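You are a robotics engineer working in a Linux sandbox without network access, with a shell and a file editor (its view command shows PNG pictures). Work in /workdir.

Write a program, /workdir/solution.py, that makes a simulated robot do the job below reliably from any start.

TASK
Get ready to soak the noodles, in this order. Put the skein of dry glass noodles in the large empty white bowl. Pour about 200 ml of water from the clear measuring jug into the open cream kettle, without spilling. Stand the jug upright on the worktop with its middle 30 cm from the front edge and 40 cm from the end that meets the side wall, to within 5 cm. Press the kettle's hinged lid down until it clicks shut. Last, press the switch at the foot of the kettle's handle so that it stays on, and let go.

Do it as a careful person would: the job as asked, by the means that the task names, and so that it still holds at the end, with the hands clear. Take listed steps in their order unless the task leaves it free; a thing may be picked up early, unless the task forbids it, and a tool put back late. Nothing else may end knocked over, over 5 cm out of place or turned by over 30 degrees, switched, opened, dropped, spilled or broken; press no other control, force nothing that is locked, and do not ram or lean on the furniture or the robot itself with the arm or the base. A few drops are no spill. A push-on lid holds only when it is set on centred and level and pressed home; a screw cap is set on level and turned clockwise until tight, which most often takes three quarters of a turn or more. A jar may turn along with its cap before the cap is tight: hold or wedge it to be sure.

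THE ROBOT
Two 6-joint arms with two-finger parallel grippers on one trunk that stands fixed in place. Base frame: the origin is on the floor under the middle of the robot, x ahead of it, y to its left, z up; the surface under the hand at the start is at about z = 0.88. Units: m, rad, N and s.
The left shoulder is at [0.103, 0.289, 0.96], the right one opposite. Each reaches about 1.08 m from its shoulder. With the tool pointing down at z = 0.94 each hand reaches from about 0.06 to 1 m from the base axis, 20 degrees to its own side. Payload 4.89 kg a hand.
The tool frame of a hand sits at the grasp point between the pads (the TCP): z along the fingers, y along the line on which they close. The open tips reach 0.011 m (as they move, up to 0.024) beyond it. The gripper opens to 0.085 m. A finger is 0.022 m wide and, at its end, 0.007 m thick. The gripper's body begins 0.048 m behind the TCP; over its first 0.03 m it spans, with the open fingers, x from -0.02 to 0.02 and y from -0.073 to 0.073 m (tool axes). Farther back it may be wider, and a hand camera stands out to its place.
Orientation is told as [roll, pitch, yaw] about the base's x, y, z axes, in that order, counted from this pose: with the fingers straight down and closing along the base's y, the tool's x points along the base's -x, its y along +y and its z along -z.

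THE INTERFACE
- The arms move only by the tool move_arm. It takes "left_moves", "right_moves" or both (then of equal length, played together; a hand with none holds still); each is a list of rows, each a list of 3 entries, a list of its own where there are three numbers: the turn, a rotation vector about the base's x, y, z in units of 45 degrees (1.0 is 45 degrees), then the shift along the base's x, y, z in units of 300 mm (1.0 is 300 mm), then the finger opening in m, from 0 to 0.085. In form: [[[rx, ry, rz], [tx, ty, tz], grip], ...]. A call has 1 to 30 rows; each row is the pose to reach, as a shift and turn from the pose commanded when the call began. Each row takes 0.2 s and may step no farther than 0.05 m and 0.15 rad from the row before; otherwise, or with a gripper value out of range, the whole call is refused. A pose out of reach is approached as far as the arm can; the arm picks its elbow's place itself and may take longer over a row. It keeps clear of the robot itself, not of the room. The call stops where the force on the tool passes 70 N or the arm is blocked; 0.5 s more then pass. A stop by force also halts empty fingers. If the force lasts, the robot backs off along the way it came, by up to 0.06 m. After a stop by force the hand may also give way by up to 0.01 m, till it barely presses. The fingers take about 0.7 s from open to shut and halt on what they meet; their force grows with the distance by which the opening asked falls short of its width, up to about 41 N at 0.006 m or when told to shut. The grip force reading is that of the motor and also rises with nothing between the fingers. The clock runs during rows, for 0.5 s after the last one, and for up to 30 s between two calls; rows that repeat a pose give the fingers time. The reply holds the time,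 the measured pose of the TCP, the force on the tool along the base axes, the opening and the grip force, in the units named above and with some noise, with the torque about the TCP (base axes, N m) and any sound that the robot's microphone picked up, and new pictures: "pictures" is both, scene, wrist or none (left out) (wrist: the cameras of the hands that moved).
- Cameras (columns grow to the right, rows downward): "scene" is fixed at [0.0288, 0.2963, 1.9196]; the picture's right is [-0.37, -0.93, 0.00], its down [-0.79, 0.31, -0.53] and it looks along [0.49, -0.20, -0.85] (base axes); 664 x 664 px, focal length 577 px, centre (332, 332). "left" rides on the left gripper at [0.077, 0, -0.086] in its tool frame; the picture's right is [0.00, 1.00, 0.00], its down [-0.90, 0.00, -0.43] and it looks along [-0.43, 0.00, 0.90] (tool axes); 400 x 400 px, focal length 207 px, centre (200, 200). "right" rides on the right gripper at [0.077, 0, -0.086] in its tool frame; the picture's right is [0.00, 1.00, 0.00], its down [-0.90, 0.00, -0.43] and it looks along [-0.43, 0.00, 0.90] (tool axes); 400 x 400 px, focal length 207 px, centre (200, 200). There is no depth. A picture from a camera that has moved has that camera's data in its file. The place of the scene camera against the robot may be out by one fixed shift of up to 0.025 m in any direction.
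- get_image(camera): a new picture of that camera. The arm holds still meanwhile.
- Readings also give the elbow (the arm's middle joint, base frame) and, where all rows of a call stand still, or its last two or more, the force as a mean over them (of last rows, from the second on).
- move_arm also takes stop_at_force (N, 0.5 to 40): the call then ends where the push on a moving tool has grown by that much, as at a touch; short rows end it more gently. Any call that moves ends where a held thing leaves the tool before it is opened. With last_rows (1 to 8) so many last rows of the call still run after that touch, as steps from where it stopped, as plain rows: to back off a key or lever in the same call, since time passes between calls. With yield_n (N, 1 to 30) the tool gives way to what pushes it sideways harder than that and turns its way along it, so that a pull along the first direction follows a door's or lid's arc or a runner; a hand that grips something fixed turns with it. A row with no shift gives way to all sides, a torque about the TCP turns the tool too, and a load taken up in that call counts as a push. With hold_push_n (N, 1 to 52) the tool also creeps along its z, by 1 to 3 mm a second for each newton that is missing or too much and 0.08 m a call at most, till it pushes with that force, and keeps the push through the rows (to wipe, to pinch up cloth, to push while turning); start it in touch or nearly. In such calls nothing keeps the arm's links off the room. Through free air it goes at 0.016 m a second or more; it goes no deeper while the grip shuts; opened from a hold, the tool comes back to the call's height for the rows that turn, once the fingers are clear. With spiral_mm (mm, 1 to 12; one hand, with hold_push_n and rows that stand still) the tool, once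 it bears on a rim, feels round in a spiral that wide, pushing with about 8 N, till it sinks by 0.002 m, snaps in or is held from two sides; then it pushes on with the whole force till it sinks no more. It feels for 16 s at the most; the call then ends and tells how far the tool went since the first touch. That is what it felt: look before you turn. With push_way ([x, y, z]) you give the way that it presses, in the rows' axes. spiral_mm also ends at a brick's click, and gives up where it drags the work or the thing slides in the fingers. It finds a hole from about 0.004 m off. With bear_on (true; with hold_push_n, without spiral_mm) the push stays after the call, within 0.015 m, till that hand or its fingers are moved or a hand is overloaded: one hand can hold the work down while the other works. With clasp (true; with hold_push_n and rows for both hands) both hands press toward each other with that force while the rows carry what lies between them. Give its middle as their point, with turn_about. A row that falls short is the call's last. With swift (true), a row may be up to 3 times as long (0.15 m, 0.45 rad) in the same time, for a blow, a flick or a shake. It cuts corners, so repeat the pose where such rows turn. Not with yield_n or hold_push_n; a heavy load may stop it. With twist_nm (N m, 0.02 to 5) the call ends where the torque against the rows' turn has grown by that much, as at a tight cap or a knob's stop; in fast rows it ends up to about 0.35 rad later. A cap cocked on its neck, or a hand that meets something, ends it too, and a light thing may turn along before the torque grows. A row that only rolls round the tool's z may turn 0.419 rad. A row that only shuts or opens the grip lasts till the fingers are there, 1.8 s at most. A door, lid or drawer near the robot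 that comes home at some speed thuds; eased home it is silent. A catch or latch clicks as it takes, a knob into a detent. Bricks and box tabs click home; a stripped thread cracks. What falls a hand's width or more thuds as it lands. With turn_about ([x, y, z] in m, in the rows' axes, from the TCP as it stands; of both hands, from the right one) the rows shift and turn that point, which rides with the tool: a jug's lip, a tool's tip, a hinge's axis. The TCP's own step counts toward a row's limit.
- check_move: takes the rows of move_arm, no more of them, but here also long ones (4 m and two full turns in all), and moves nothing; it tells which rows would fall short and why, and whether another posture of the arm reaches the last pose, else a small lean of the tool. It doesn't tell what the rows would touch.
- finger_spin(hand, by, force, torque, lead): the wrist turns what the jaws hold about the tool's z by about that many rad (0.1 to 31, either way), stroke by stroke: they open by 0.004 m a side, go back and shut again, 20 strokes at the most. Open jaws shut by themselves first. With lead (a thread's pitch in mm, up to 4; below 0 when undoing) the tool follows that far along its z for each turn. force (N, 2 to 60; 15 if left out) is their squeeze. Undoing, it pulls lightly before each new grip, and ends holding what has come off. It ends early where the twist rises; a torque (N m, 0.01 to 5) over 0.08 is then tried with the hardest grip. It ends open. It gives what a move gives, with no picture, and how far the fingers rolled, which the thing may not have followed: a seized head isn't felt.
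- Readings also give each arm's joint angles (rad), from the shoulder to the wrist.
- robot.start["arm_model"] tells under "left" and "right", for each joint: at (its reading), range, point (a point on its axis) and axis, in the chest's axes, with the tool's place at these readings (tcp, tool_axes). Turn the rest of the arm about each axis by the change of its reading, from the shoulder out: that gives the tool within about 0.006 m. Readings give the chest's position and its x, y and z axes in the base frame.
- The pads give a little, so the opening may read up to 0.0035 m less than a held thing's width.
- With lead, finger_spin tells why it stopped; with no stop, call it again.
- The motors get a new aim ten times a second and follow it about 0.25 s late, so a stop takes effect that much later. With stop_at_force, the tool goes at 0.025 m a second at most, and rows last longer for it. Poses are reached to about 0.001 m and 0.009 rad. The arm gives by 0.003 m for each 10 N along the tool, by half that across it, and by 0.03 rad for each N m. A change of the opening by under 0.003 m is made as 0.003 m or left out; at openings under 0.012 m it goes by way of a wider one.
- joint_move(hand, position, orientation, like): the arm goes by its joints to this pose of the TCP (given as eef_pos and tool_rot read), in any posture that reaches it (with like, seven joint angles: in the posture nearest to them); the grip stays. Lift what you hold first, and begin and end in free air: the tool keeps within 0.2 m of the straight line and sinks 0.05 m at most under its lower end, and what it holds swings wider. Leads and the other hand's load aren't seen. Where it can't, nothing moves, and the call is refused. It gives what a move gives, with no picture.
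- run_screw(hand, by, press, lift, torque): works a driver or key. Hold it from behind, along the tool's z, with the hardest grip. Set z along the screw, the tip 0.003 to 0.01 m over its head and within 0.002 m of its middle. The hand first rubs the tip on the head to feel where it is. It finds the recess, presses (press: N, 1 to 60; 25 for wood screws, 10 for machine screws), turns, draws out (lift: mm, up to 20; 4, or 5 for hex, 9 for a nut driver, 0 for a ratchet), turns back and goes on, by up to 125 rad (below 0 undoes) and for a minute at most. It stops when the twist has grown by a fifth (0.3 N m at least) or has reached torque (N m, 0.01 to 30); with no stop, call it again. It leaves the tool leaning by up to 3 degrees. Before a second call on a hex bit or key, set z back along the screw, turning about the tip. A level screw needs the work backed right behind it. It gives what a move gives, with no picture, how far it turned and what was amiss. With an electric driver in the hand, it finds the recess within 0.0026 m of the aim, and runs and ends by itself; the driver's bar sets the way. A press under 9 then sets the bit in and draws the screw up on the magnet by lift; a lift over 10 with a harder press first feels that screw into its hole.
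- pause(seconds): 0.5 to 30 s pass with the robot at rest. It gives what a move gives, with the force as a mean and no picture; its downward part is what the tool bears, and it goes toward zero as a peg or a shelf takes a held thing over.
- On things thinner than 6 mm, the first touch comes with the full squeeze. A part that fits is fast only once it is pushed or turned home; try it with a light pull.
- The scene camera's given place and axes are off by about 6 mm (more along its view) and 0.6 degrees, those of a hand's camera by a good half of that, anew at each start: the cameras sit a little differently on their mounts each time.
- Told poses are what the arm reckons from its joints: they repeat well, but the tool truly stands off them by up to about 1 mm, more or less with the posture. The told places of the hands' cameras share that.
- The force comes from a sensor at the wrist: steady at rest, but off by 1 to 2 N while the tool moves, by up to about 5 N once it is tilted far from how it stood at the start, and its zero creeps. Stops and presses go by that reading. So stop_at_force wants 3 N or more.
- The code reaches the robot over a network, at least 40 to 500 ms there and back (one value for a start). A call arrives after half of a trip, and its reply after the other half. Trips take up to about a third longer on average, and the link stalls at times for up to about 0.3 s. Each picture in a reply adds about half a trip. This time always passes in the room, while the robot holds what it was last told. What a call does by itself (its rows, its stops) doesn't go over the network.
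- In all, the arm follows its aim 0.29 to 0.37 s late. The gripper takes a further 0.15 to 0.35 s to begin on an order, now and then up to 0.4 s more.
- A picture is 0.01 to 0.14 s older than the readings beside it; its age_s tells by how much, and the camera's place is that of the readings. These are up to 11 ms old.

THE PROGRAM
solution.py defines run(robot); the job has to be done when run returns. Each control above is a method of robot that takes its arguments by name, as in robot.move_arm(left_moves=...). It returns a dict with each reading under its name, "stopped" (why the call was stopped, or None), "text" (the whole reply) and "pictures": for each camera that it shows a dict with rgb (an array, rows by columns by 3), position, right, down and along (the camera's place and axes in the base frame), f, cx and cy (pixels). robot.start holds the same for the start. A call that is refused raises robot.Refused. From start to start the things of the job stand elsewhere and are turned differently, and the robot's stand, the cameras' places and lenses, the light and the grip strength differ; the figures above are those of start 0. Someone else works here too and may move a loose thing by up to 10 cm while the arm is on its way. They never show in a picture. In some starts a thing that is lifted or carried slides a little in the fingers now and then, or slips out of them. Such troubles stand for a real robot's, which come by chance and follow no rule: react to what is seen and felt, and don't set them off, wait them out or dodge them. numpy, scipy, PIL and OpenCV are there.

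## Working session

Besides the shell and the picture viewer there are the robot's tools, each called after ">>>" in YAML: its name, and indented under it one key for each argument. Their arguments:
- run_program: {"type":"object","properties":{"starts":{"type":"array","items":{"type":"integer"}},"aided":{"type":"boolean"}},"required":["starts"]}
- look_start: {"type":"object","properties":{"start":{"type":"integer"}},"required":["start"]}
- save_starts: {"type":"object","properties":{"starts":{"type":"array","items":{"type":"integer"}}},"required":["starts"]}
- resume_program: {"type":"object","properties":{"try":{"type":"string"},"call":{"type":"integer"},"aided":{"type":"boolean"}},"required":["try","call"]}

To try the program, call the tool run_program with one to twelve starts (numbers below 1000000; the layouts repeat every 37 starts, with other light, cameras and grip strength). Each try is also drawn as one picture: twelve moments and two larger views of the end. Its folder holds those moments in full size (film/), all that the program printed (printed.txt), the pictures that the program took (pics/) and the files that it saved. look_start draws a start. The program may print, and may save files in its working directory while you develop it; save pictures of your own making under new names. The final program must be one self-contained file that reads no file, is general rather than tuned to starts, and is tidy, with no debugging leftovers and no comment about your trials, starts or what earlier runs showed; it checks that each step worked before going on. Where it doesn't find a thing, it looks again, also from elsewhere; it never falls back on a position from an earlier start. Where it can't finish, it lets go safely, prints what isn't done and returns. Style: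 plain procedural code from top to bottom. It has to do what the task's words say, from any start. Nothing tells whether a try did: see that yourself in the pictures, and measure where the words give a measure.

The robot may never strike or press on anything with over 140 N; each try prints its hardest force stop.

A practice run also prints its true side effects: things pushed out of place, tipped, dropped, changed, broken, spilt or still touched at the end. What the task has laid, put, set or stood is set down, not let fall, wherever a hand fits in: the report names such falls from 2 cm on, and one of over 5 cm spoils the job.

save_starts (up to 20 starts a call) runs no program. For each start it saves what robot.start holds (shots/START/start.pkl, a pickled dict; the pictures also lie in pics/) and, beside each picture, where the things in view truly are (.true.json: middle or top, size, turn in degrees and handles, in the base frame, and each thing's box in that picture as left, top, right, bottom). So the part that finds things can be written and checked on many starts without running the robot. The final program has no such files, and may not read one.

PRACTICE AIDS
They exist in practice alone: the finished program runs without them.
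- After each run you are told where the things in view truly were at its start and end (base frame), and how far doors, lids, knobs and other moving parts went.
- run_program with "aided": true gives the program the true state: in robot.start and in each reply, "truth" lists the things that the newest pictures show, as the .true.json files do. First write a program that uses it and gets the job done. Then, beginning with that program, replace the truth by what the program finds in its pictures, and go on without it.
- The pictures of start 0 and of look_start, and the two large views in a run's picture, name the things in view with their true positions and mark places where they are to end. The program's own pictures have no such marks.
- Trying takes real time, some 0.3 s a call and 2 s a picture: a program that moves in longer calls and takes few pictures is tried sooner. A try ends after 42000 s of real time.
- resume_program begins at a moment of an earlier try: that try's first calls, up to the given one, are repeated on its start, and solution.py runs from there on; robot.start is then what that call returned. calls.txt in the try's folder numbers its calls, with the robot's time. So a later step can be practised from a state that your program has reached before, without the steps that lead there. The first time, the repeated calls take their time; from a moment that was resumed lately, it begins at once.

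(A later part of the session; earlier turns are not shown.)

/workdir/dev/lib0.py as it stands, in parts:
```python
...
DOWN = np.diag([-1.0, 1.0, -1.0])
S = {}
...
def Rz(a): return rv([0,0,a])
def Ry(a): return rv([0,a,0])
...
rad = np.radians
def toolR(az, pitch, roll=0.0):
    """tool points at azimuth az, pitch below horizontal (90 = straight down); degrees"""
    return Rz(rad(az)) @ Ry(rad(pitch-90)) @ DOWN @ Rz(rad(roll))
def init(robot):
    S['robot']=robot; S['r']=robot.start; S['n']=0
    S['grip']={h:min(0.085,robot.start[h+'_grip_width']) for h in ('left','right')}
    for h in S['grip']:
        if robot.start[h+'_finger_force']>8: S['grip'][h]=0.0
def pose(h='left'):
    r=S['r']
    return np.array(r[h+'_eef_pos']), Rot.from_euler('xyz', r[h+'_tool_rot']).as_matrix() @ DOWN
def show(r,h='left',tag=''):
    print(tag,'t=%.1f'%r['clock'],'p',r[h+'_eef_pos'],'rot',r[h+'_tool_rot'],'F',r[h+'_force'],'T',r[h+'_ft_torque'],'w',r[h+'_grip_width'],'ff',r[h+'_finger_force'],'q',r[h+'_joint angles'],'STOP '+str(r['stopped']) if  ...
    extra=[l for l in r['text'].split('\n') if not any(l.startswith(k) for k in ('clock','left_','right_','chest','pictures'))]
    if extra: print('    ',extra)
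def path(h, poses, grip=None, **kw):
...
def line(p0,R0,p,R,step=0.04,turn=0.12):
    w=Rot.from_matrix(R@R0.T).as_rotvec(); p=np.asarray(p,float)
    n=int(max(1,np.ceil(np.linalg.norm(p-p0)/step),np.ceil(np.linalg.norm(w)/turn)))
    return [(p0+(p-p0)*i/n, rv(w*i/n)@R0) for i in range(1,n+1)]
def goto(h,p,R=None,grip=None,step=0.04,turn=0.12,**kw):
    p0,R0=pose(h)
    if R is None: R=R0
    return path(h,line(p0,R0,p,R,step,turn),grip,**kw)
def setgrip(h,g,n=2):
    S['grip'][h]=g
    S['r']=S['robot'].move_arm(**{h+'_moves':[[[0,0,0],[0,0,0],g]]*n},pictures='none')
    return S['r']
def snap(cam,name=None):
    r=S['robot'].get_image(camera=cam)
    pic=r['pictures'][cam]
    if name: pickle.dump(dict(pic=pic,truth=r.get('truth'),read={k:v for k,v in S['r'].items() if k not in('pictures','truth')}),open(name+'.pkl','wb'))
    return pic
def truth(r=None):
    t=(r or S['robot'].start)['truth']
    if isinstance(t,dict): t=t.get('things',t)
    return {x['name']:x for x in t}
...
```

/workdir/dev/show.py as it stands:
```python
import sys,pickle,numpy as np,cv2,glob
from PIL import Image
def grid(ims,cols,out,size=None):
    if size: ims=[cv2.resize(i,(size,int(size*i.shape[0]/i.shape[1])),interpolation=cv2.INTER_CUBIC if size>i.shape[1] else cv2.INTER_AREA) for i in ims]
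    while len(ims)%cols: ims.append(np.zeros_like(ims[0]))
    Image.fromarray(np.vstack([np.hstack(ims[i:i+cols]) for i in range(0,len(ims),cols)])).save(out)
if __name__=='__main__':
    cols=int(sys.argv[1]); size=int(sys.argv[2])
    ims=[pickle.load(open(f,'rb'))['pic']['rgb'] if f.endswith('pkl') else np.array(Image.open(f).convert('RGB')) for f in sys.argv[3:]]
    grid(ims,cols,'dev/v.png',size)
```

View /workdir/dev/v1.png

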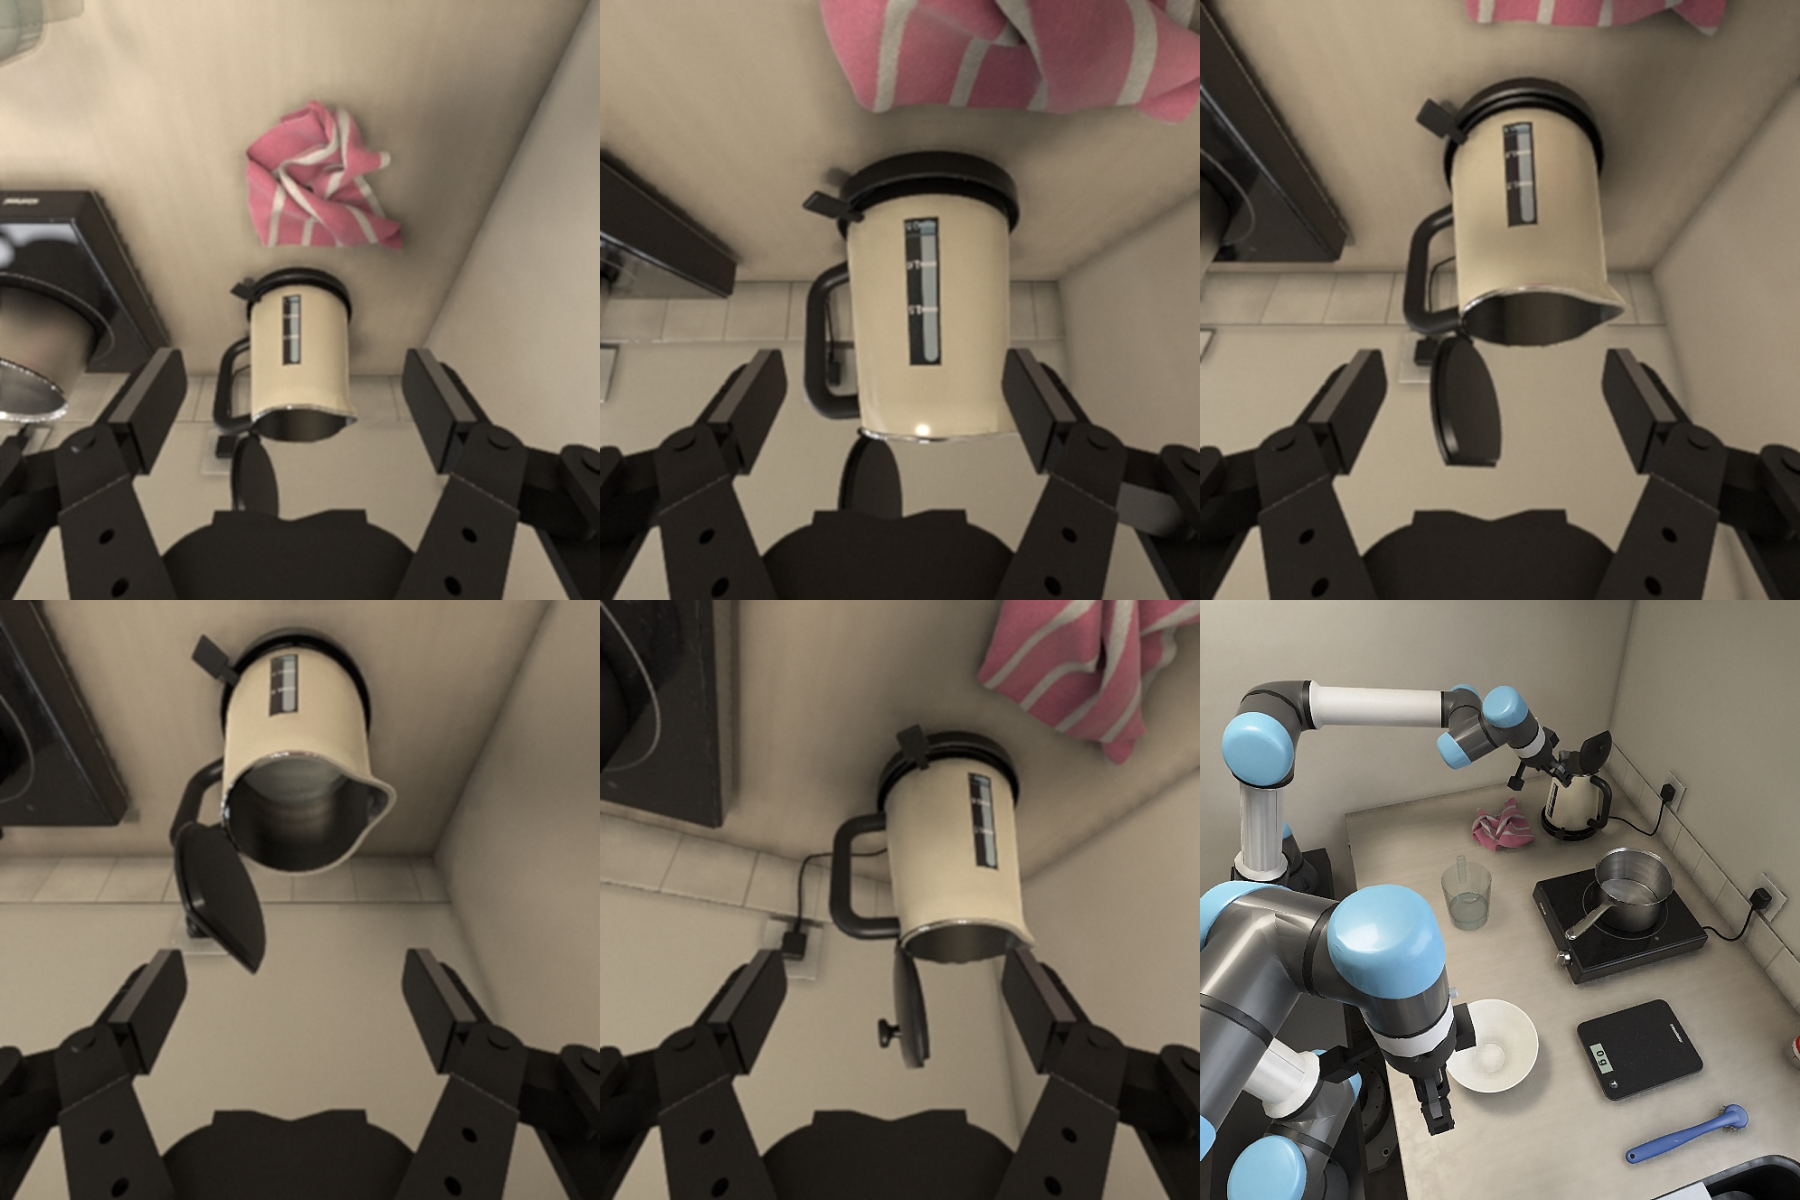

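View /workdir/dev/v.png

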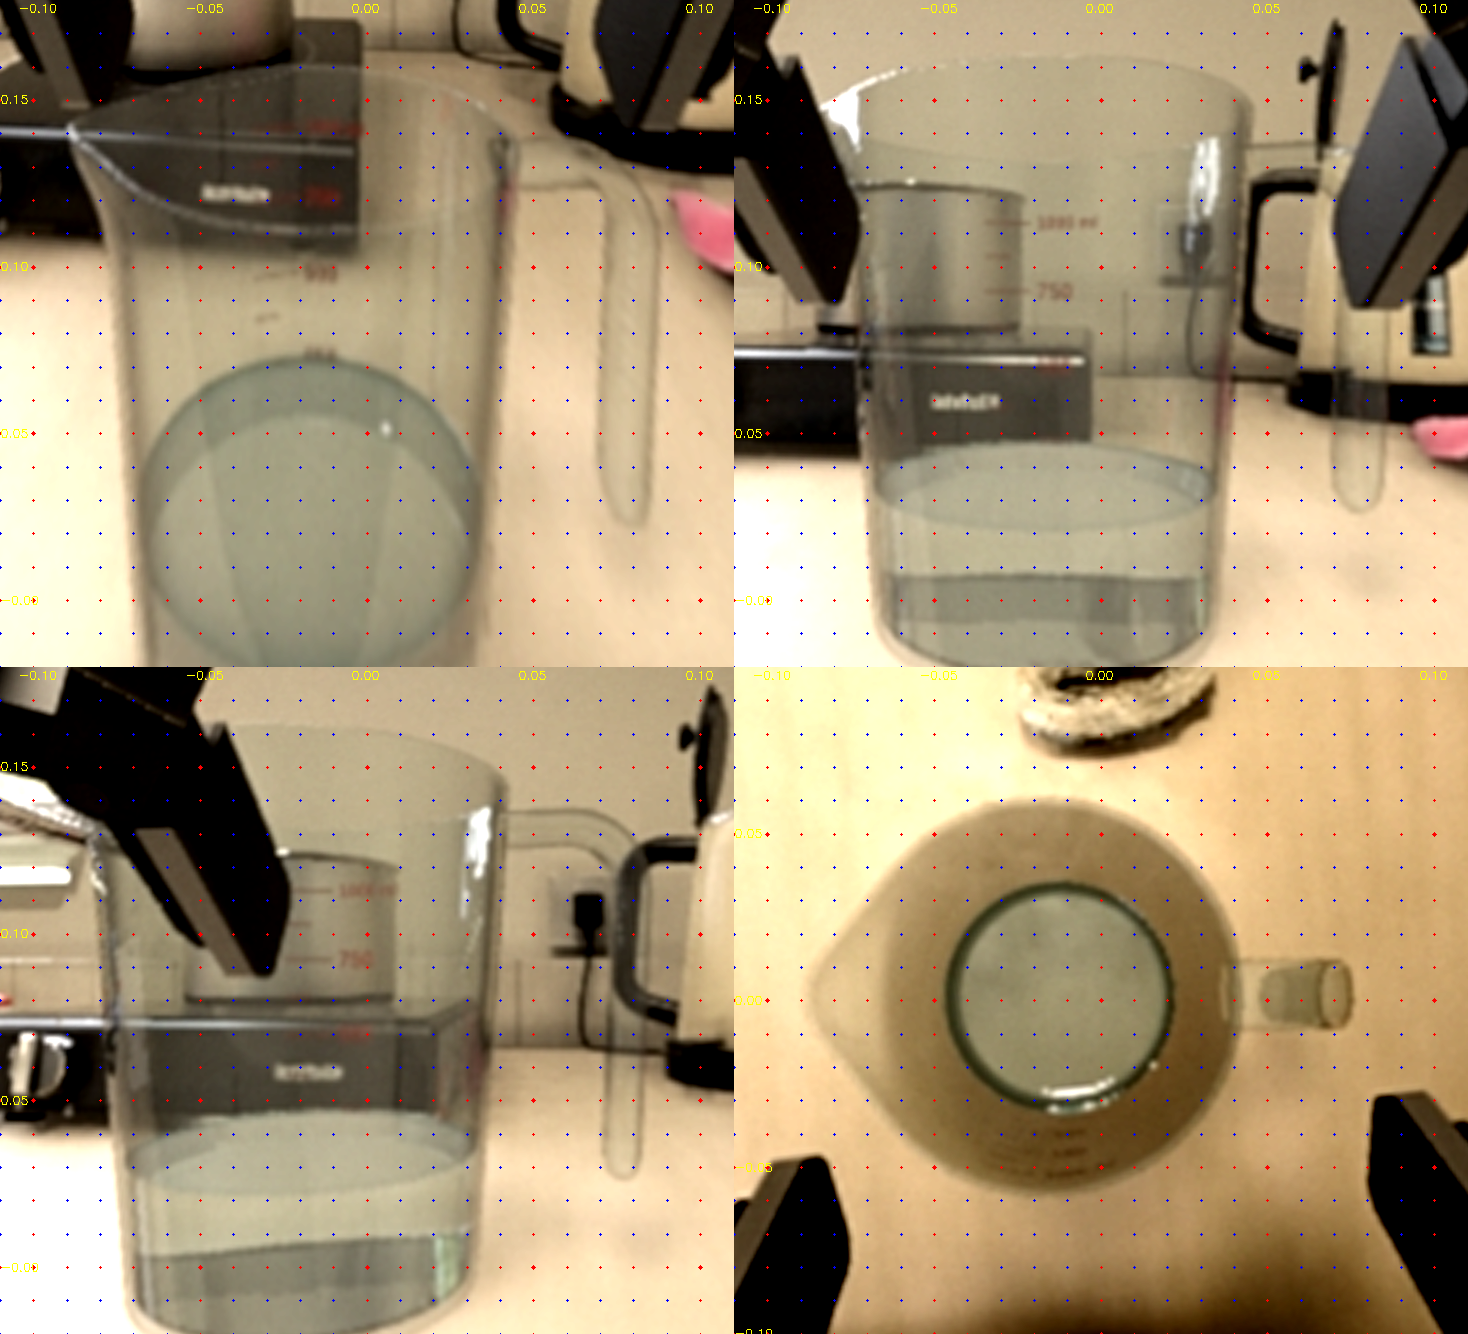

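```bash
cd /workdir && cat > dev/kin.py <<'E'
import numpy as np,pickle,sys
sys.path.insert(0,'dev')
from lib0 import rv,Rz,Ry,Rx,toolR,rad,Rot,DOWN
M=pickle.load(open('shots/0/start.pkl','rb'))['arm_model']
def rod(a,t):
    K=np.array([[0,-a[2],a[1]],[a[2],0,-a[0]],[-a[1],a[0],0]]); return np.eye(3)+np.sin(t)*K+(1-np.cos(t))*K@K
def fk(q,h='left'):
    m=M[h]; R=np.eye(3); t=np.array([0,0,0.96]); pts=[];axs=[]
    for i in range(7):
        a=np.array(m['axis'][i]); p=np.array(m['point'][i])
        pts.append(R@p+t); axs.append(R@a)
        if i==2: continue
        Ri=rod(a/np.linalg.norm(a),q[i]-m['at'][i]); t=t+R@(p-Ri@p); R=R@Ri
    return R@np.array(m['tcp'])+t, R@np.array(m['tool_axes']).T, np.array(pts), np.array(axs)
# analytic IK of the left arm (shoulder/elbow as at the start); flip selects the wrist posture
L1,L2,D4,D5,D6=0.425,0.3922,0.1333,0.1,0.2421
def ik(p,R,flip=False):
    w=p-D6*R[:,2]; d=w[:2]-[0.06,0.42]; r=np.hypot(*d)
    if r<D4: return None,-1
    az=np.arctan2(d[1],d[0])+np.arcsin(D4/r)
    e=np.array([np.cos(az),np.sin(az),0]); n=np.array([-np.sin(az),np.cos(az),0])
    a5=np.cross(R[:,2],n); s=np.linalg.norm(a5); a5/=s
    if flip: a5=-a5
    w1=w-D5*a5-[0.06,0.42,0.96]; u,v=w1@e,w1[2]; D=np.hypot(u,v)
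    margin=L1+L2-D
    c=np.clip((D*D-L1*L1-L2*L2)/(2*L1*L2),-1,1); el=np.arccos(c)
    sh=np.arctan2(u,v)-np.arctan2(L2*np.sin(el),L1+L2*np.cos(el))
    tilt=np.arctan2(a5[2],a5@e)
    b=np.cross(n,a5)
    q5=np.arctan2(R[:,2]@b,R[:,2]@n)
    q6=np.arctan2(R[:,1]@a5,-R[:,0]@a5)
    q4=sh+el+tilt
    if q4<-1.15: q4+=2*np.pi
    return np.array([-az,sh,0,el,q4,q5,q6]),margin
if __name__=='__main__':
    for p,R,q in [([0.4311,0.0956,1.0735],toolR(0,55),[0.607,-0.166,0,2.152,2.513,1.904,0.513]),([0.5094,0.2525,1.0342],toolR(-80,50),[-0.29,-0.143,0,2.11,1.871,0.874,-1.723]),([0.7769,0.2146,1.1734],toolR(25,55),[0.211,0.372,0,1.288,2.176,1.925,0.552])]:
        print(np.round(ik(np.array(p),R)[0],3),q,fk(q)[0].round(3))
E
python3 dev/kin.py
```

```text
[ 0.609 -0.165  0.     2.149  2.505  1.237 -0.519] [0.607, -0.166, 0, 2.152, 2.513, 1.904, 0.513] [0.431 0.095 1.074]
[-0.287 -0.142  0.     2.11   1.874  2.264  1.717] [-0.29, -0.143, 0, 2.11, 1.871, 0.874, -1.723] [0.509 0.252 1.035]
[ 0.213  0.374  0.     1.28   2.163  1.217 -0.556] [0.211, 0.372, 0, 1.288, 2.176, 1.925, 0.552] [0.777 0.215 1.173]
```

```bash
cd /workdir && sed -i 's/q5=np.arctan2(R\[:,2\]@b,R\[:,2\]@n)/q5=np.arctan2(R[:,2]@b,-R[:,2]@n)/; s/q6=np.arctan2(R\[:,1\]@a5,-R\[:,0\]@a5)/q6=np.arctan2(-R[:,1]@a5,-R[:,0]@a5)/' dev/kin.py && python3 dev/kin.py && cat > dev/search.py <<'E'
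import sys; sys.path.insert(0,'dev')
from kin import *
# jug frame: x toward the handle, z up, origin at the foot's middle
LIP=np.array([-0.072,0,0.141])
def jugpose(k,saz,th,back,h):
    Rj=Rz(rad(saz+180))@Ry(-rad(th))
    s=np.array([np.cos(rad(saz)),np.sin(rad(saz)),0])
    lip=np.array([k[0],k[1],1.092+h])-back*s
    return lip-Rj@LIP,Rj
for name,gaz in [('tang',-90),('obl',-120),('obl',-135),('inplane',180)]:
  for pitch in (15,25,35,45,55):
    out=[]
    for saz in (0,-20,-40,-55,-70,-90,-110):
        G=toolR(gaz,pitch); g=np.array([0.094,0,0.085])
        ms=[];ys=[]
        for th in (50,60,70,80,88):
            o,Rj=jugpose((1.014,0.347),saz,th,0.02,0.025)
            q,m=ik(o+Rj@g,Rj@G); ms.append(m)
        out.append('%d:%.0f'%(saz,1000*min(ms)))
    print(name,gaz,pitch,'  '.join(out))
E
python3 dev/search.py
```

```text
[ 0.609 -0.165  0.     2.149  2.505  1.905  0.519] [0.607, -0.166, 0, 2.152, 2.513, 1.904, 0.513] [0.431 0.095 1.074]
[-0.287 -0.142  0.     2.11   1.874  0.878 -1.717] [-0.29, -0.143, 0, 2.11, 1.871, 0.874, -1.723] [0.509 0.252 1.035]
[0.213 0.374 0.    1.28  2.163 1.925 0.556] [0.211, 0.372, 0, 1.288, 2.176, 1.925, 0.552] [0.777 0.215 1.173]
tang -90 15 0:-244  -20:-161  -40:-24  -55:23  -70:57  -90:74  -110:38
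tang -90 25 0:-275  -20:-203  -40:-56  -55:-14  -70:25  -90:56  -110:42
tang -90 35 0:-302  -20:-239  -40:-145  -55:-50  -70:-10  -90:31  -110:35
tang -90 45 0:-326  -20:-271  -40:-205  -55:-59  -70:-47  -90:0  -110:21
tang -90 55 0:-344  -20:-300  -40:-243  -55:-186  -70:-78  -90:-35  -110:-1
obl -120 15 0:-196  -20:-94  -40:-16  -55:15  -70:34  -90:41  -110:-12
obl -120 25 0:-241  -20:-151  -40:-54  -55:-12  -70:12  -90:29  -110:-12
obl -120 35 0:-279  -20:-204  -40:-104  -55:-43  -70:-12  -90:13  -110:-17
obl -120 45 0:-310  -20:-251  -40:-163  -55:-84  -70:-37  -90:-7  -110:-27
obl -120 55 0:-334  -20:-289  -40:-220  -55:-143  -70:-65  -90:-30  -110:-41
obl -135 15 0:-191  -20:-117  -40:-56  -55:-26  -70:-9  -90:-5  -110:-64
obl -135 25 0:-235  -20:-165  -40:-94  -55:-54  -70:-28  -90:-13  -110:-62
obl -135 35 0:-273  -20:-212  -40:-137  -55:-85  -70:-49  -90:-23  -110:-63
obl -135 45 0:-305  -20:-254  -40:-183  -55:-122  -70:-72  -90:-36  -110:-66
obl -135 55 0:-330  -20:-290  -40:-230  -55:-167  -70:-100  -90:-50  -110:-72
inplane 180 15 0:-189  -20:-188  -40:-188  -55:-189  -70:-191  -90:-194  -110:-261
inplane 180 25 0:-229  -20:-226  -40:-219  -55:-211  -70:-202  -90:-190  -110:-243
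inplane 180 35 0:-264  -20:-260  -40:-246  -55:-230  -70:-211  -90:-183  -110:-224
inplane 180 45 0:-296  -20:-290  -40:-271  -55:-248  -70:-219  -90:-176  -110:-204
inplane 180 55 0:-322  -20:-316  -40:-293  -55:-265  -70:-227  -90:-167  -110:-182
```

```bash
cd /workdir && python3 - <<'E'
s=open('dev/lib0.py').read()
s=s.replace("('clock','left_','right_','chest','pictures')","('clock','left_','right_','chest','pictures','left joints','right joints')")
s+='''
def tr(name='measuring jug',save=None,cam='scene'):
    r=S['robot'].get_image(camera=cam)
    if save: pickle.dump(dict(pic=r['pictures'][cam],truth=r.get('truth')),open(save+'.pkl','wb'))
    x=truth(r).get(name)
    print('      TRUE',{k:v for k,v in x.items() if k not in('box','name','size')} if x else None)
    return x
def wait(t):
    S['r']=S['robot'].pause(seconds=t); return S['r']
'''
open('dev/lib0.py','w').write(s)
E
cat > dev/e2.py <<'E'
def run(robot):
    init(robot)
    T=truth()
    goto('right',[0.2,-0.6,1.3])
    sk=T['skein of dry glass noodles']; b=np.array(T['soaking bowl']['centre'])
    p=np.array(sk['centre']); yaw=sk['yaw']
    R=toolR(yaw,90)
    goto('left',[p[0],p[1],1.1],R,0.075); goto('left',[p[0],p[1],0.903],R)
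    show(S['r']); show(setgrip('left',0.053,3)); 
    goto('left',[p[0],p[1],1.12]); show(S['r']); snap('left','a0')
    goto('left',[b[0],b[1],1.12],toolR(-60,90));snap('left','a1')
    goto('left',[b[0],b[1],0.96]);
    show(goto('left',[b[0],b[1],0.90],stop_at_force=3)); tr('skein of dry glass noodles')
    setgrip('left',0.07); goto('left',[b[0],b[1],1.15]); tr('skein of dry glass noodles','a2','left')
    j=T['measuring jug']; a=rad(j['yaw']); u=np.array([np.cos(a),np.sin(a),0])
    o=np.array([*j['centre'][:2],0.88])-0.0145*u
    g=o+0.092*u+[0,0,0.115]
    R=toolR(j['yaw'],90)
    goto('left',[b[0],b[1],1.15],toolR(0,90))
    goto('left',g+[0,0,0.1],R,0.05); snap('left','a3'); show(goto('left',g)); show(setgrip('left',0,3)); tr(save='a4',cam='left')
    show(wait(2))
    show(goto('left',g+[0,0,0.03],step=0.01)); tr(save='a5')
    for i in range(4): show(wait(2))
    tr()
    print(S['r']['text'])
    o2=np.array([0.55,0.15,0.88]); g2=o2+[0,0.092,0.115]
    show(goto('left',g2+[0,0,0.03],toolR(90,90),step=0.02)); tr()
    show(goto('left',g2,step=0.01)); show(setgrip('left',0.05)); tr()
    goto('left',g2+[0,0,0.1]); j=tr()
    a=rad(j['yaw']); u=np.array([np.cos(a),np.sin(a),0]); o=np.array([*j['centre'][:2],0.88])-0.0145*u
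    g=o+0.094*u+[0,0,0.085]; R=toolR(j['yaw']-90,30)
    goto('left',g-0.1*R[:,2]+[0,0,0.1],toolR(0,60),0.034)
    show(goto('left',g-0.06*R[:,2],R)); snap('left','a6')
    show(goto('left',g+0.005*R[:,2],R,step=0.015)); tr(save='a7',cam='left')
    for i in range(4): show(wait(3))
    show(setgrip('left',0,3)); tr(save='a8',cam='left')
    show(goto('left',g+0.005*R[:,2]+[0,0,0.04],R,step=0.01)); tr(save='a9',cam='left'); snap('scene','a10')
    for i in range(4): show(wait(3))
    for i in range(4): show(wait(20))
    tr()
E
cat dev/lib0.py dev/e2.py > solution.py
```

```text
(no output)
```

>>> run_program:
  starts: [4]
  aided: true

```text
start 4: the program ran to its end; ended at 177 s after 58 calls; force stops 0; side effects: measuring jug is still touched; picture: runs/005_start4/film.png
truly, at the start (base frame, m): skein of dry glass noodles middle [0.372, 0.121, 0.895], turned -82.0 degrees; soaking bowl middle [0.461, -0.296, 0.922], turned 63.0 degrees; measuring jug middle [0.519, 0.095, 0.952], turned 84.0 degrees; kettle middle [0.925, 0.317, 0.994], turned -70.0 degrees; worktop left of the sink top [0.45, -0.1, 0.88], turned -90.0 degrees; kettle lid middle [0.933, 0.297, 1.152], turned to 82.0 degrees (shut 0.0, open 82.0); kettle switch middle [0.842, 0.262, 0.918], turned to 0.0 degrees (shut 0.0, open 14.0)
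truly, at the end (base frame, m): skein of dry glass noodles middle [0.461, -0.297, 0.926], turned -59.0 degrees; soaking bowl middle [0.461, -0.296, 0.922], turned 63.0 degrees; measuring jug middle [0.566, 0.166, 0.986], turned 87.0 degrees; kettle middle [0.925, 0.317, 0.994], turned -70.0 degrees; worktop left of the sink top [0.45, -0.1, 0.88], turned -90.0 degrees; kettle lid middle [0.933, 0.297, 1.152], turned to 82.0 degrees (shut 0.0, open 82.0); kettle switch middle [0.842, 0.262, 0.918], turned to 0.0 degrees (shut 0.0, open 14.0); dish cloth middle [0.691, 0.376, 0.896], its own corners [[0.66, 0.407, 0.881], [0.62, 0.327, 0.882], [0.762, 0.317, 0.881], [0.788, 0.493, 0.892]], 30% lying open; kettle base middle [0.914, 0.347, 0.891], turned -70.0 degrees; induction plate heat dial middle [0.689, -0.13, 0.917], turned to 210.0 degrees (shut 210.0, open 0.0); saucepan middle [0.813, -0.092, 1.012], turned -150.0 degrees; induction plate middle [0.865, -0.05, 0.912], turned -90.0 degrees
truly, parts that move: kettle lid turns from 0 (shut) to 82 (open) degrees: 82 at the start, 82 to 82 on the way, 82 at the end; kettle switch turns from 0 (shut) to 14 (open) degrees: 0 at the start, 0 to 0 on the way, 0 at the end; induction plate heat dial turns from 210 (shut) to 0 (open) degrees: 210 at the start, 210 to 210 on the way, 210 at the end; kitchen scale tare button slides from 0 (shut) to 2 (open) mm: -0 at the start, -0 to -0 on the way, -0 at the end
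0.0, 2.499, 3.843, 1.707, 0.075] 
 t=72.3 p [0.5548, 0.2444, 0.9625] rot [0.007, -1.049, 0.002] F [-0.8, -0.1, -1.6] T [0.05, -0.34, -0.02] w 0.0345 ff 0.1 q [0.147, 0.302, 0.0, 2.499, 3.843, 1.707, 0.075] 
 t=75.8 p [0.5548, 0.2444, 0.9625] rot [0.007, -1.049, 0.002] F [-0.9, -0.2, -1.4] T [0.05, -0.32, -0.01] w 0.0345 ff 0.0 q [0.147, 0.302, 0.0, 2.499, 3.843, 1.707, 0.075] 
 t=77.8 p [0.5544, 0.2441, 0.9628] rot [-0.033, -1.051, 0.033] F [-0.6, -1.5, 1.0] T [-0.58, -0.46, -0.02] w 0.01 ff 39.4 q [0.138, 0.3, 0.0, 2.503, 3.85, 1.686, 0.086] 
      TRUE {'centre': [0.562, 0.165, 0.953], 'yaw': 84.0, 'tilt': 0, 'foot_top_z': [0.88, 1.025], 'handles': [[0.57, 0.245, 0.96]]}
 t=79.4 p [0.5545, 0.2448, 1.0019] rot [0.047, -1.042, -0.035] F [-0.5, 0.2, -5.9] T [0.4, -0.3, -0.06] w 0.01 ff 39.8 q [0.152, 0.157, 0.0, 2.473, 3.667, 1.717, 0.059] 
      TRUE {'centre': [0.564, 0.166, 0.987], 'yaw': 85.0, 'tilt': 3, 'foot_top_z': [0.909, 1.065], 'handles': [[0.57, 0.245, 0.999]]}
 t=83.3 p [0.5546, 0.2448, 1.0018] rot [0.045, -1.042, -0.035] F [-0.3, 0.2, -6.2] T [0.4, -0.31, -0.06] w 0.01 ff 39.8 q [0.152, 0.157, 0.0, 2.473, 3.667, 1.717, 0.059] 
 t=87.0 p [0.5546, 0.2448, 1.0019] rot [0.045, -1.042, -0.035] F [-0.3, -0.3, -5.9] T [0.43, -0.28, 0.0] w 0.01 ff 39.7 q [0.152, 0.157, 0.0, 2.473, 3.667, 1.717, 0.059] 
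 t=90.6 p [0.5546, 0.2448, 1.0018] rot [0.045, -1.042, -0.035] F [-0.3, 0.0, -6.0] T [0.41, -0.3, -0.04] w 0.01 ff 40.1 q [0.152, 0.157, 0.0, 2.473, 3.667, 1.717, 0.059] 
 t=94.2 p [0.5546, 0.2448, 1.0018] rot [0.045, -1.042, -0.035] F [-0.3, -0.1, -6.2] T [0.42, -0.32, -0.02] w 0.01 ff 39.5 q [0.152, 0.157, 0.0, 2.473, 3.667, 1.717, 0.059] 
 t=114.8 p [0.5546, 0.2448, 1.0018] rot [0.045, -1.042, -0.035] F [-0.4, -0.3, -5.8] T [0.43, -0.27, -0.01] w 0.01 ff 39.9 q [0.152, 0.157, 0.0, 2.473, 3.667, 1.717, 0.059] 
 t=135.4 p [0.5546, 0.2448, 1.0018] rot [0.047, -1.042, -0.035] F [-0.5, 0.0, -5.8] T [0.41, -0.29, -0.04] w 0.01 ff 39.7 q [0.152, 0.157, 0.0, 2.473, 3.667, 1.717, 0.059] 
 t=156.0 p [0.5546, 0.2448, 1.0018] rot [0.045, -1.042, -0.035] F [-0.4, -0.1, -6.1] T [0.42, -0.3, -0.03] w 0.01 ff 39.9 q [0.152, 0.157, 0.0, 2.473, 3.667, 1.717, 0.059] 
 t=176.5 p [0.5546, 0.2448, 1.0018] rot [0.045, -1.042, -0.035] F [-0.5, -0.2, -6.1] T [0.42, -0.31, -0.02] w 0.01 ff 39.8 q [0.152, 0.157, 0.0, 2.473, 3.667, 1.717, 0.059] 
      TRUE {'centre': [0.566, 0.166, 0.986], 'yaw': 87.0, 'tilt': 4, 'foot_top_z': [0.907, 1.065], 'handles': [[0.57, 0.245, 0.999]]}
```

```bash
cd /workdir && d=runs/005_start4; head -n 44 $d/printed.txt | cut -c1-210 | sed 's/ q \[.*\]//'; python3 dev/show.py 4 440 $d/{a0,a1,a2,a3,a4,a6,a7,a9}.pkl
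```

```text
 t=8.8 p [0.3719, 0.1214, 0.9035] rot [0.0, 0.0, -1.429] F [0.5, 0.5, 0.4] T [-0.06, 0.06, 0.01] w 0.0751 ff 0.0 
 t=10.5 p [0.372, 0.1214, 0.9038] rot [0.0, -0.002, -1.429] F [0.1, 0.2, 0.8] T [-0.02, 0.02, 0.01] w 0.0543 ff 3.3 
 t=12.4 p [0.372, 0.1212, 1.1198] rot [0.002, -0.002, -1.429] F [0.4, 0.3, -0.9] T [-0.04, 0.05, 0.01] w 0.0543 ff 3.2 
 t=19.5 p [0.4611, -0.2961, 0.9341] rot [0.003, 0.005, -1.051] F [0.5, 0.1, -0.4] T [-0.01, 0.05, 0.01] w 0.0543 ff 2.7 STOP stopped in row 2 (left hand): the 
     ["stopped in row 2 (left hand): the force on the tool changed by as much as was asked; the commanded pose now lies on the row's line, as far along as the tool got"]
      TRUE {'centre': [0.462, -0.296, 0.929], 'yaw': -60.0, 'tilt': 1, 'foot_top_z': [0.913, 0.945]}
      TRUE {'centre': [0.461, -0.297, 0.926], 'yaw': -59.0, 'tilt': 1, 'foot_top_z': [0.91, 0.942]}
 t=30.7 p [0.5271, 0.1716, 0.995] rot [0.001, 0.0, 1.462] F [0.2, -0.1, 0.3] T [0.01, 0.03, 0.01] w 0.0501 ff 0.0 
 t=32.6 p [0.527, 0.1717, 0.9951] rot [0.001, 0.002, 1.462] F [0.1, 0.7, 0.7] T [-0.07, 0.23, -0.04] w 0.022 ff 40.3 
      TRUE {'centre': [0.519, 0.095, 0.953], 'yaw': 84.0, 'tilt': 0, 'foot_top_z': [0.88, 1.025], 'handles': [[0.528, 0.175, 0.96]]}
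 t=35.3 p [0.527, 0.1717, 0.9951] rot [0.001, 0.002, 1.462] F [0.0, 0.4, 0.3] T [-0.13, 0.03, -0.06] w 0.022 ff 39.3 
 t=36.6 p [0.5272, 0.1727, 1.0248] rot [0.002, -0.005, 1.463] F [0.3, 0.3, -3.3] T [0.15, 0.07, -0.01] w 0.022 ff 39.7 
      TRUE {'centre': [0.52, 0.103, 0.965], 'yaw': 84.0, 'tilt': 13, 'foot_top_z': [0.874, 1.055], 'handles': [[0.528, 0.18, 0.99]]}
 t=39.4 p [0.5272, 0.1727, 1.0248] rot [0.002, -0.005, 1.463] F [0.3, 0.5, -2.9] T [0.18, 0.06, -0.01] w 0.022 ff 39.3 
 t=42.0 p [0.5272, 0.1727, 1.0248] rot [0.002, -0.005, 1.463] F [0.5, 0.4, -2.8] T [0.19, 0.05, 0.0] w 0.022 ff 39.7 
 t=44.5 p [0.5272, 0.1726, 1.0248] rot [0.0, -0.005, 1.463] F [0.4, 0.4, -2.8] T [0.17, 0.02, 0.01] w 0.022 ff 39.4 
 t=47.2 p [0.5272, 0.1726, 1.0248] rot [0.0, -0.005, 1.463] F [0.7, 0.5, -2.9] T [0.14, 0.08, 0.01] w 0.022 ff 39.7 
      TRUE {'centre': [0.52, 0.103, 0.965], 'yaw': 84.0, 'tilt': 13, 'foot_top_z': [0.874, 1.055], 'handles': [[0.528, 0.18, 0.99]]}
clock: 47.2
left_eef_pos: [0.5272, 0.1726, 1.0248]
left_tool_rot: [0.0, -0.005, 1.463]
left_force: [0.7, 0.5, -2.9]
left_mean force: [0.49, 0.45, -2.88]
left_ft_torque: [0.14, 0.08, 0.01]
left_grip_width: 0.022
left_finger_force: 39.7
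left_joint angles: [0.232, 0.089, 0.0, 1.784, 1.871, 1.576, 1.696]
left_elbow: [0.0948, 0.4041, 1.3831]
right_eef_pos: [0.2003, -0.6, 1.3]
right_tool_rot: [0.0, 0.0, 0.0]
right_force: [-0.2, 0.1, 0.3]
right_mean force: [-0.15, -0.02, 0.14]
right_ft_torque: [-0.01, -0.03, 0.0]
right_grip_width: 0.0852
right_finger_force: 0.0
right_joint angles: [-1.536, -0.585, 0.0, 1.536, 0.951, 1.571, -1.536]
right_elbow: [0.059, -0.1849, 1.314]
chest position: [-0.0, -0.0, 0.96]
chest axes: [[1.0, 0.0, 0.0], [0.0, 1.0, 0.0], [0.0, 0.0, 1.0]]
 t=48.8 p [0.5504, 0.2422, 1.0259] rot [0.003, 0.003, 1.567] F [0.0, -0.3, -1.9] T [0.1, 0.06, -0.03] w 0.022 ff 39.5 
      TRUE {'centre': [0.55, 0.172, 0.965], 'yaw': 89.0, 'tilt': 13, 'foot_top_z': [0.874, 1.056], 'handles': [[0.55, 0.249, 0.991]]}
 t=50.5 p [0.5503, 0.2415, 0.9949] rot [0.003, 0.007, 1.567] F [1.3, 1.1, 0.5] T [0.02, 0.11, 0.06] w 0.022 ff 39.8 
 t=52.6 p [0.5501, 0.2413, 0.9951] rot [0.003, 0.005, 1.567] F [0.3, -0.2, 0.5] T [0.03, 0.04, 0.01] w 0.0504 ff 0.0 
      TRUE {'centre': [0.55, 0.165, 0.952], 'yaw': 90.0, 'tilt': 0, 'foot_top_z': [0.88, 1.025], 'handles': [[0.55, 0.245, 0.96]]}
```

View /workdir/dev/v.png

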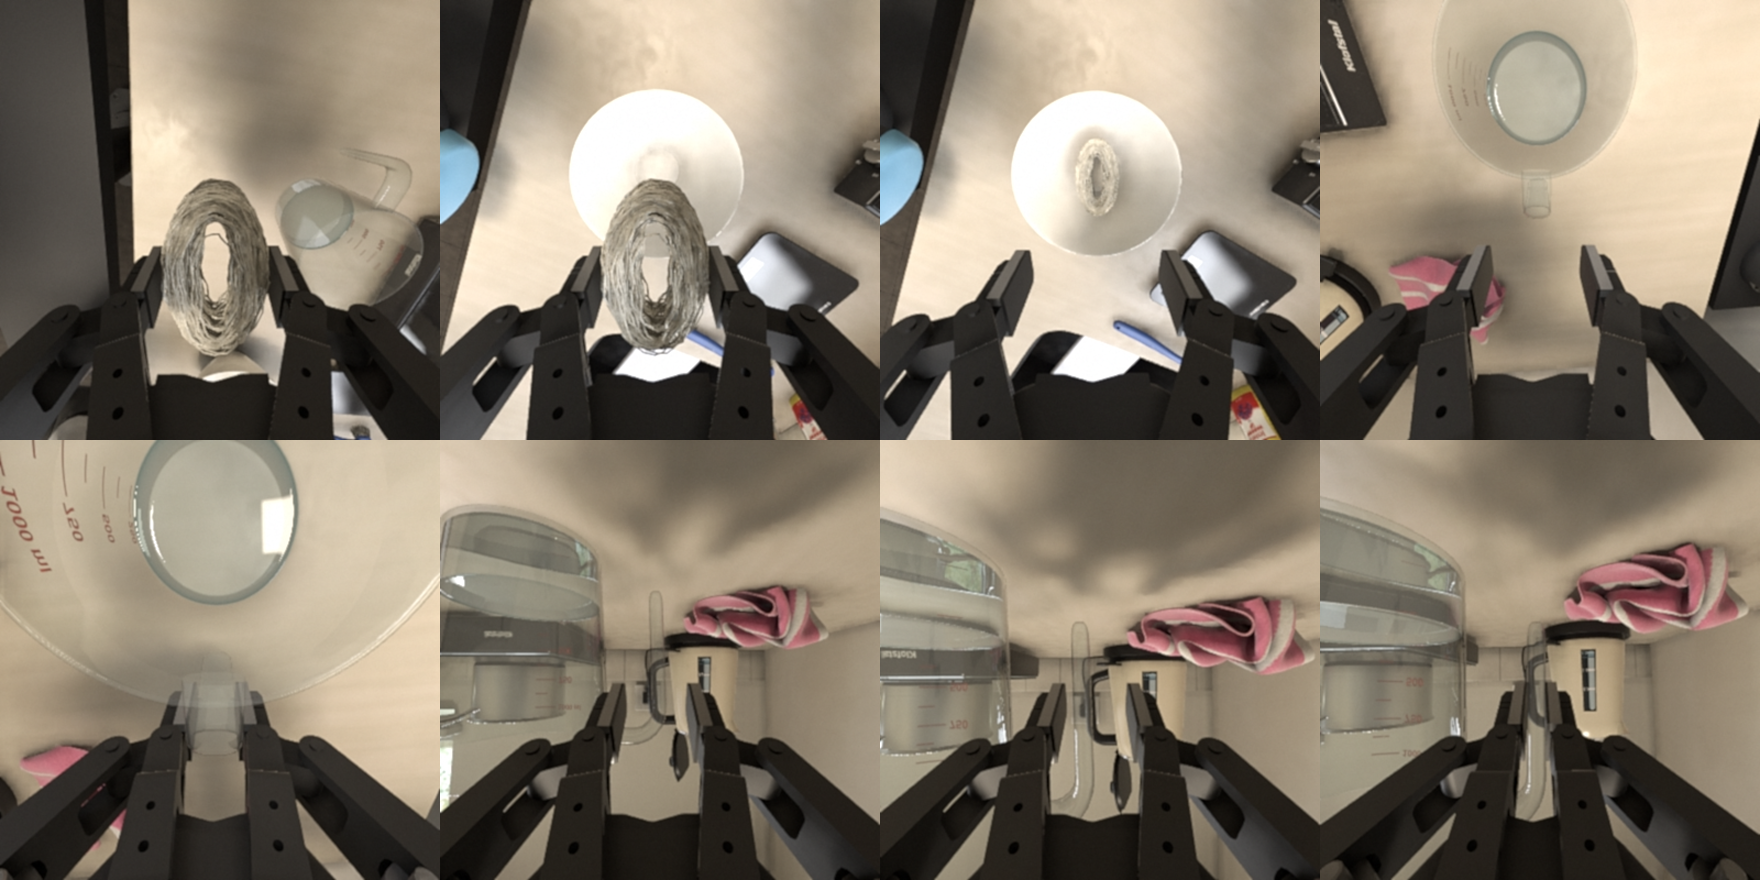

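```bash
cd /workdir && d=runs/005_start4; sed -n 45,54p $d/printed.txt | cut -c1-210 | sed 's/ q \[.*\]//'; tail -5 $d/calls.txt | cut -c1-300; wc -l $d/calls.txt; grep -n "" $d/calls.txt | sed -n '50,72p' | cut -c1-110
python3 - <<'E'
s=open('dev/lib0.py').read()
s=s.replace("'q',r[h+'_joint angles'],","*(('MF',r[h+'_mean force']) if h+'_mean force' in r else ('q',np.round(r[h+'_joint angles'],2).tolist())),")
s=s.replace("'STOP '+str(r['stopped'])","'STOP'")
open('dev/lib0.py','w').write(s)
E
```

```text
      TRUE {'centre': [0.55, 0.165, 0.952], 'yaw': 90.0, 'tilt': 0, 'foot_top_z': [0.88, 1.025], 'handles': [[0.55, 0.245, 0.96]]}
 t=59.5 p [0.4977, 0.2446, 0.9949] rot [-0.011, -1.049, 0.007] F [-0.8, -0.2, -1.5] T [0.04, -0.34, -0.01] w 0.0345 ff 0.1 
 t=61.4 p [0.555, 0.2442, 0.9626] rot [0.005, -1.049, 0.003] F [-1.5, 0.5, -1.2] T [0.03, -0.35, -0.02] w 0.0345 ff 0.1 
      TRUE {'centre': [0.561, 0.157, 0.952], 'yaw': 84.0, 'tilt': 0, 'foot_top_z': [0.88, 1.025], 'handles': [[0.57, 0.237, 0.96]]}
 t=65.1 p [0.5548, 0.2444, 0.9625] rot [0.007, -1.049, 0.002] F [-1.3, 0.0, -1.7] T [0.04, -0.38, -0.04] w 0.0345 ff 0.1 
 t=68.7 p [0.5548, 0.2444, 0.9625] rot [0.007, -1.049, 0.002] F [-1.3, 0.1, -1.4] T [0.03, -0.34, -0.05] w 0.0345 ff 0.1 
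 t=72.3 p [0.5548, 0.2444, 0.9625] rot [0.007, -1.049, 0.002] F [-0.8, -0.1, -1.6] T [0.05, -0.34, -0.02] w 0.0345 ff 0.1 
 t=75.8 p [0.5548, 0.2444, 0.9625] rot [0.007, -1.049, 0.002] F [-0.9, -0.2, -1.4] T [0.05, -0.32, -0.01] w 0.0345 ff 0.0 
 t=77.8 p [0.5544, 0.2441, 0.9628] rot [-0.033, -1.051, 0.033] F [-0.6, -1.5, 1.0] T [-0.58, -0.46, -0.02] w 0.01 ff 39.4 
      TRUE {'centre': [0.562, 0.165, 0.953], 'yaw': 84.0, 'tilt': 0, 'foot_top_z': [0.88, 1.025], 'handles': [[0.57, 0.245, 0.96]]}
54 114.8 s pause
55 135.4 s pause
56 156.0 s pause
57 176.5 s pause
58 176.6 s get_image
58 runs/005_start4/calls.txt
50:50 83.3 s pause
51:51 87.0 s pause
52:52 90.6 s pause
53:53 94.2 s pause
54:54 114.8 s pause
55:55 135.4 s pause
56:56 156.0 s pause
57:57 176.5 s pause
58:58 176.6 s get_image
```

View /workdir/runs/005_start4/film.png

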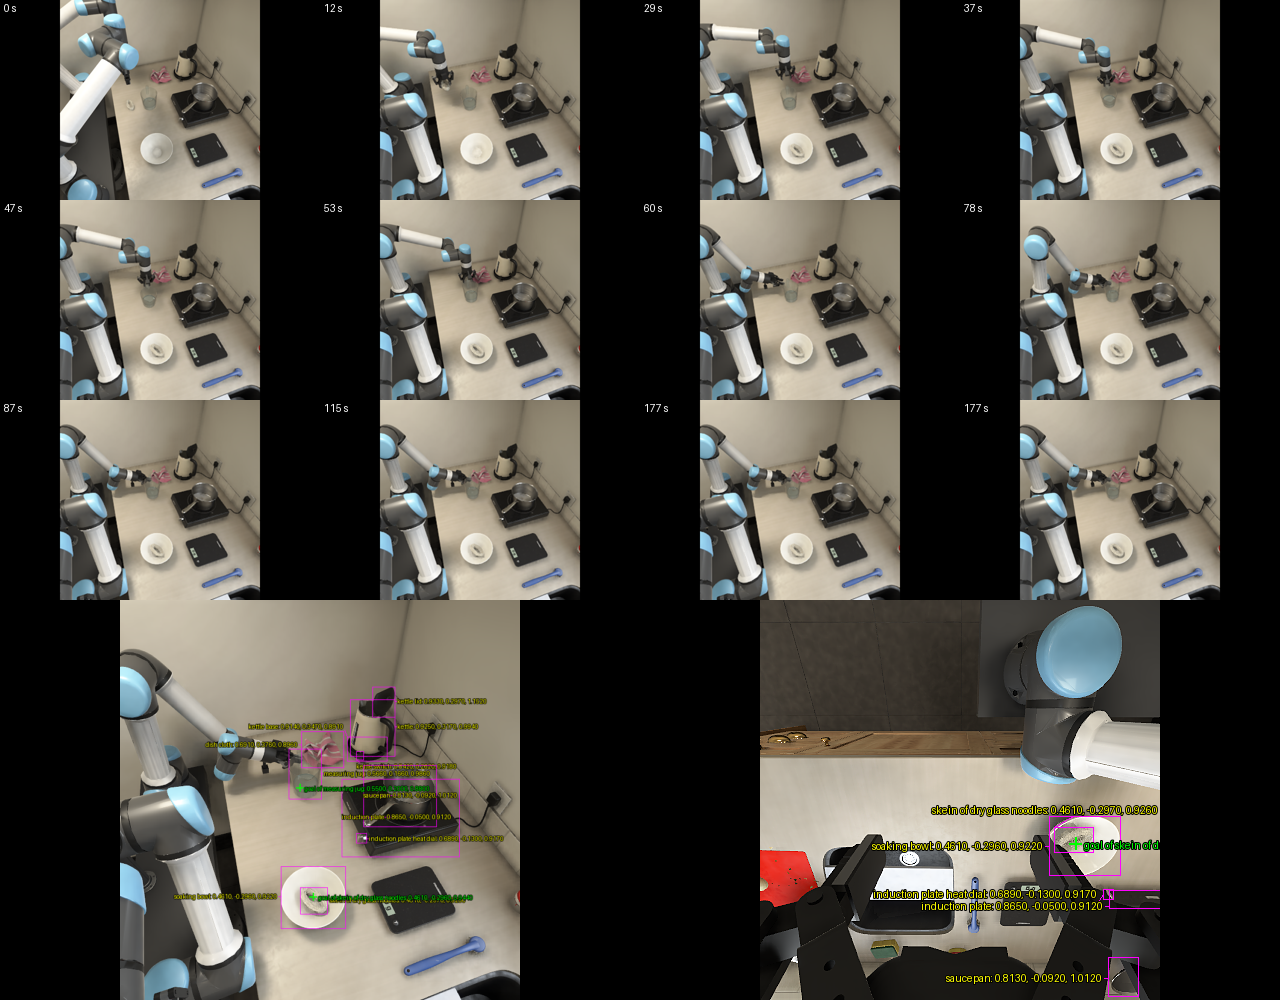

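```bash
cd /workdir && sed -n 33,42p runs/005_start4/calls.txt; cat >> dev/lib0.py <<'E'
LIP=np.array([-0.072,0,0.141])
def jugpose(k,saz,th,back,h):
    Rj=Rz(rad(saz+180))@Ry(-rad(th))
    s=np.array([np.cos(rad(saz)),np.sin(rad(saz)),0])
    lip=np.array([k[0],k[1],1.092+h])-back*s
    return lip-Rj@LIP,Rj
def mf(t=2):
    return np.array(wait(t)['left_mean force'])
E
cat > dev/e3.py <<'E'
def run(robot):
    init(robot)
    j=tr()
    a=rad(j['yaw']); u=np.array([np.cos(a),np.sin(a),0]); o=np.array([*j['centre'][:2],0.88])-0.0145*u
    bar=o+0.094*u+[0,0,0.072]; R=toolR(j['yaw']-90,30); g=bar-0.011*R[:,2]
    goto('left',g-0.1*R[:,2]+[0,0,0.1],toolR(0,60),0.034)
    goto('left',g-0.06*R[:,2]+0.005*u,R)
    show(goto('left',g+0.005*u,R,step=0.015)); tr(save='a7',cam='left')
    f0=mf(); print('empty',f0)
    goto('left',g,R,0.024)
    show(setgrip('left',0,3)); tr(save='a8',cam='left')
    p,R=pose(); Rj=Rz(a); G=Rj.T@R; gp=Rj.T@(p-o)
    show(goto('left',g+[0,0,0.04],R,step=0.01)); tr(save='a9',cam='left')
    print([round(mf()[2],2) for i in range(10)])
    k=(0.914,0.347)
    def tool(th,k=k,back=0.015):
        h=np.interp(th,[0,40,50,70,80],[0.16,0.075,0.06,0.035,0.03])
        oj,Rj=jugpose(k,-90,th,back,h); return oj+Rj@gp,Rj@G
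    goto('left',g+[0,0,0.2],R,step=0.02)
    path('left',[tool(th,(0.65,0.27)) for th in [0]][:0]+line(*pose(),*tool(0,(0.65,0.22)),step=0.02))
    path('left',[tool(th,(0.65,0.22+0.127*th/45)) for th in np.arange(2.5,45.1,2.5)])
    show(goto('left',*tool(45),step=0.02)); tr(save='b0'); tr(save='b1',cam='left')
    print([round(mf()[2],2) for i in range(4)])
    for top in (60,64,68,71,74,77,80,83,86,90):
        path('left',[tool(th) for th in list(np.arange(47,top-4,2))+list(np.arange(top-4,top+0.1,0.5))])
        print(top,[round(mf(1)[2],2) for i in range(5)]); tr(save='c%d'%top,cam='left')
        if top in (74,83): snap('scene','d%d'%top)
        show(S['r'])
        path('left',[tool(th) for th in list(np.arange(top-2,46,-2))+[45]])
        print('   ref',[round(mf()[2],2) for i in range(2)])
    tr()
E
cat dev/lib0.py dev/e3.py > solution.py
```

```text
33 52.7 s get_image
34 54.1 s move_arm
35 54.1 s get_image
36 57.8 s move_arm
37 59.5 s move_arm
38 59.6 s get_image
39 61.4 s move_arm
40 61.5 s get_image
41 65.1 s pause
42 68.7 s pause
```

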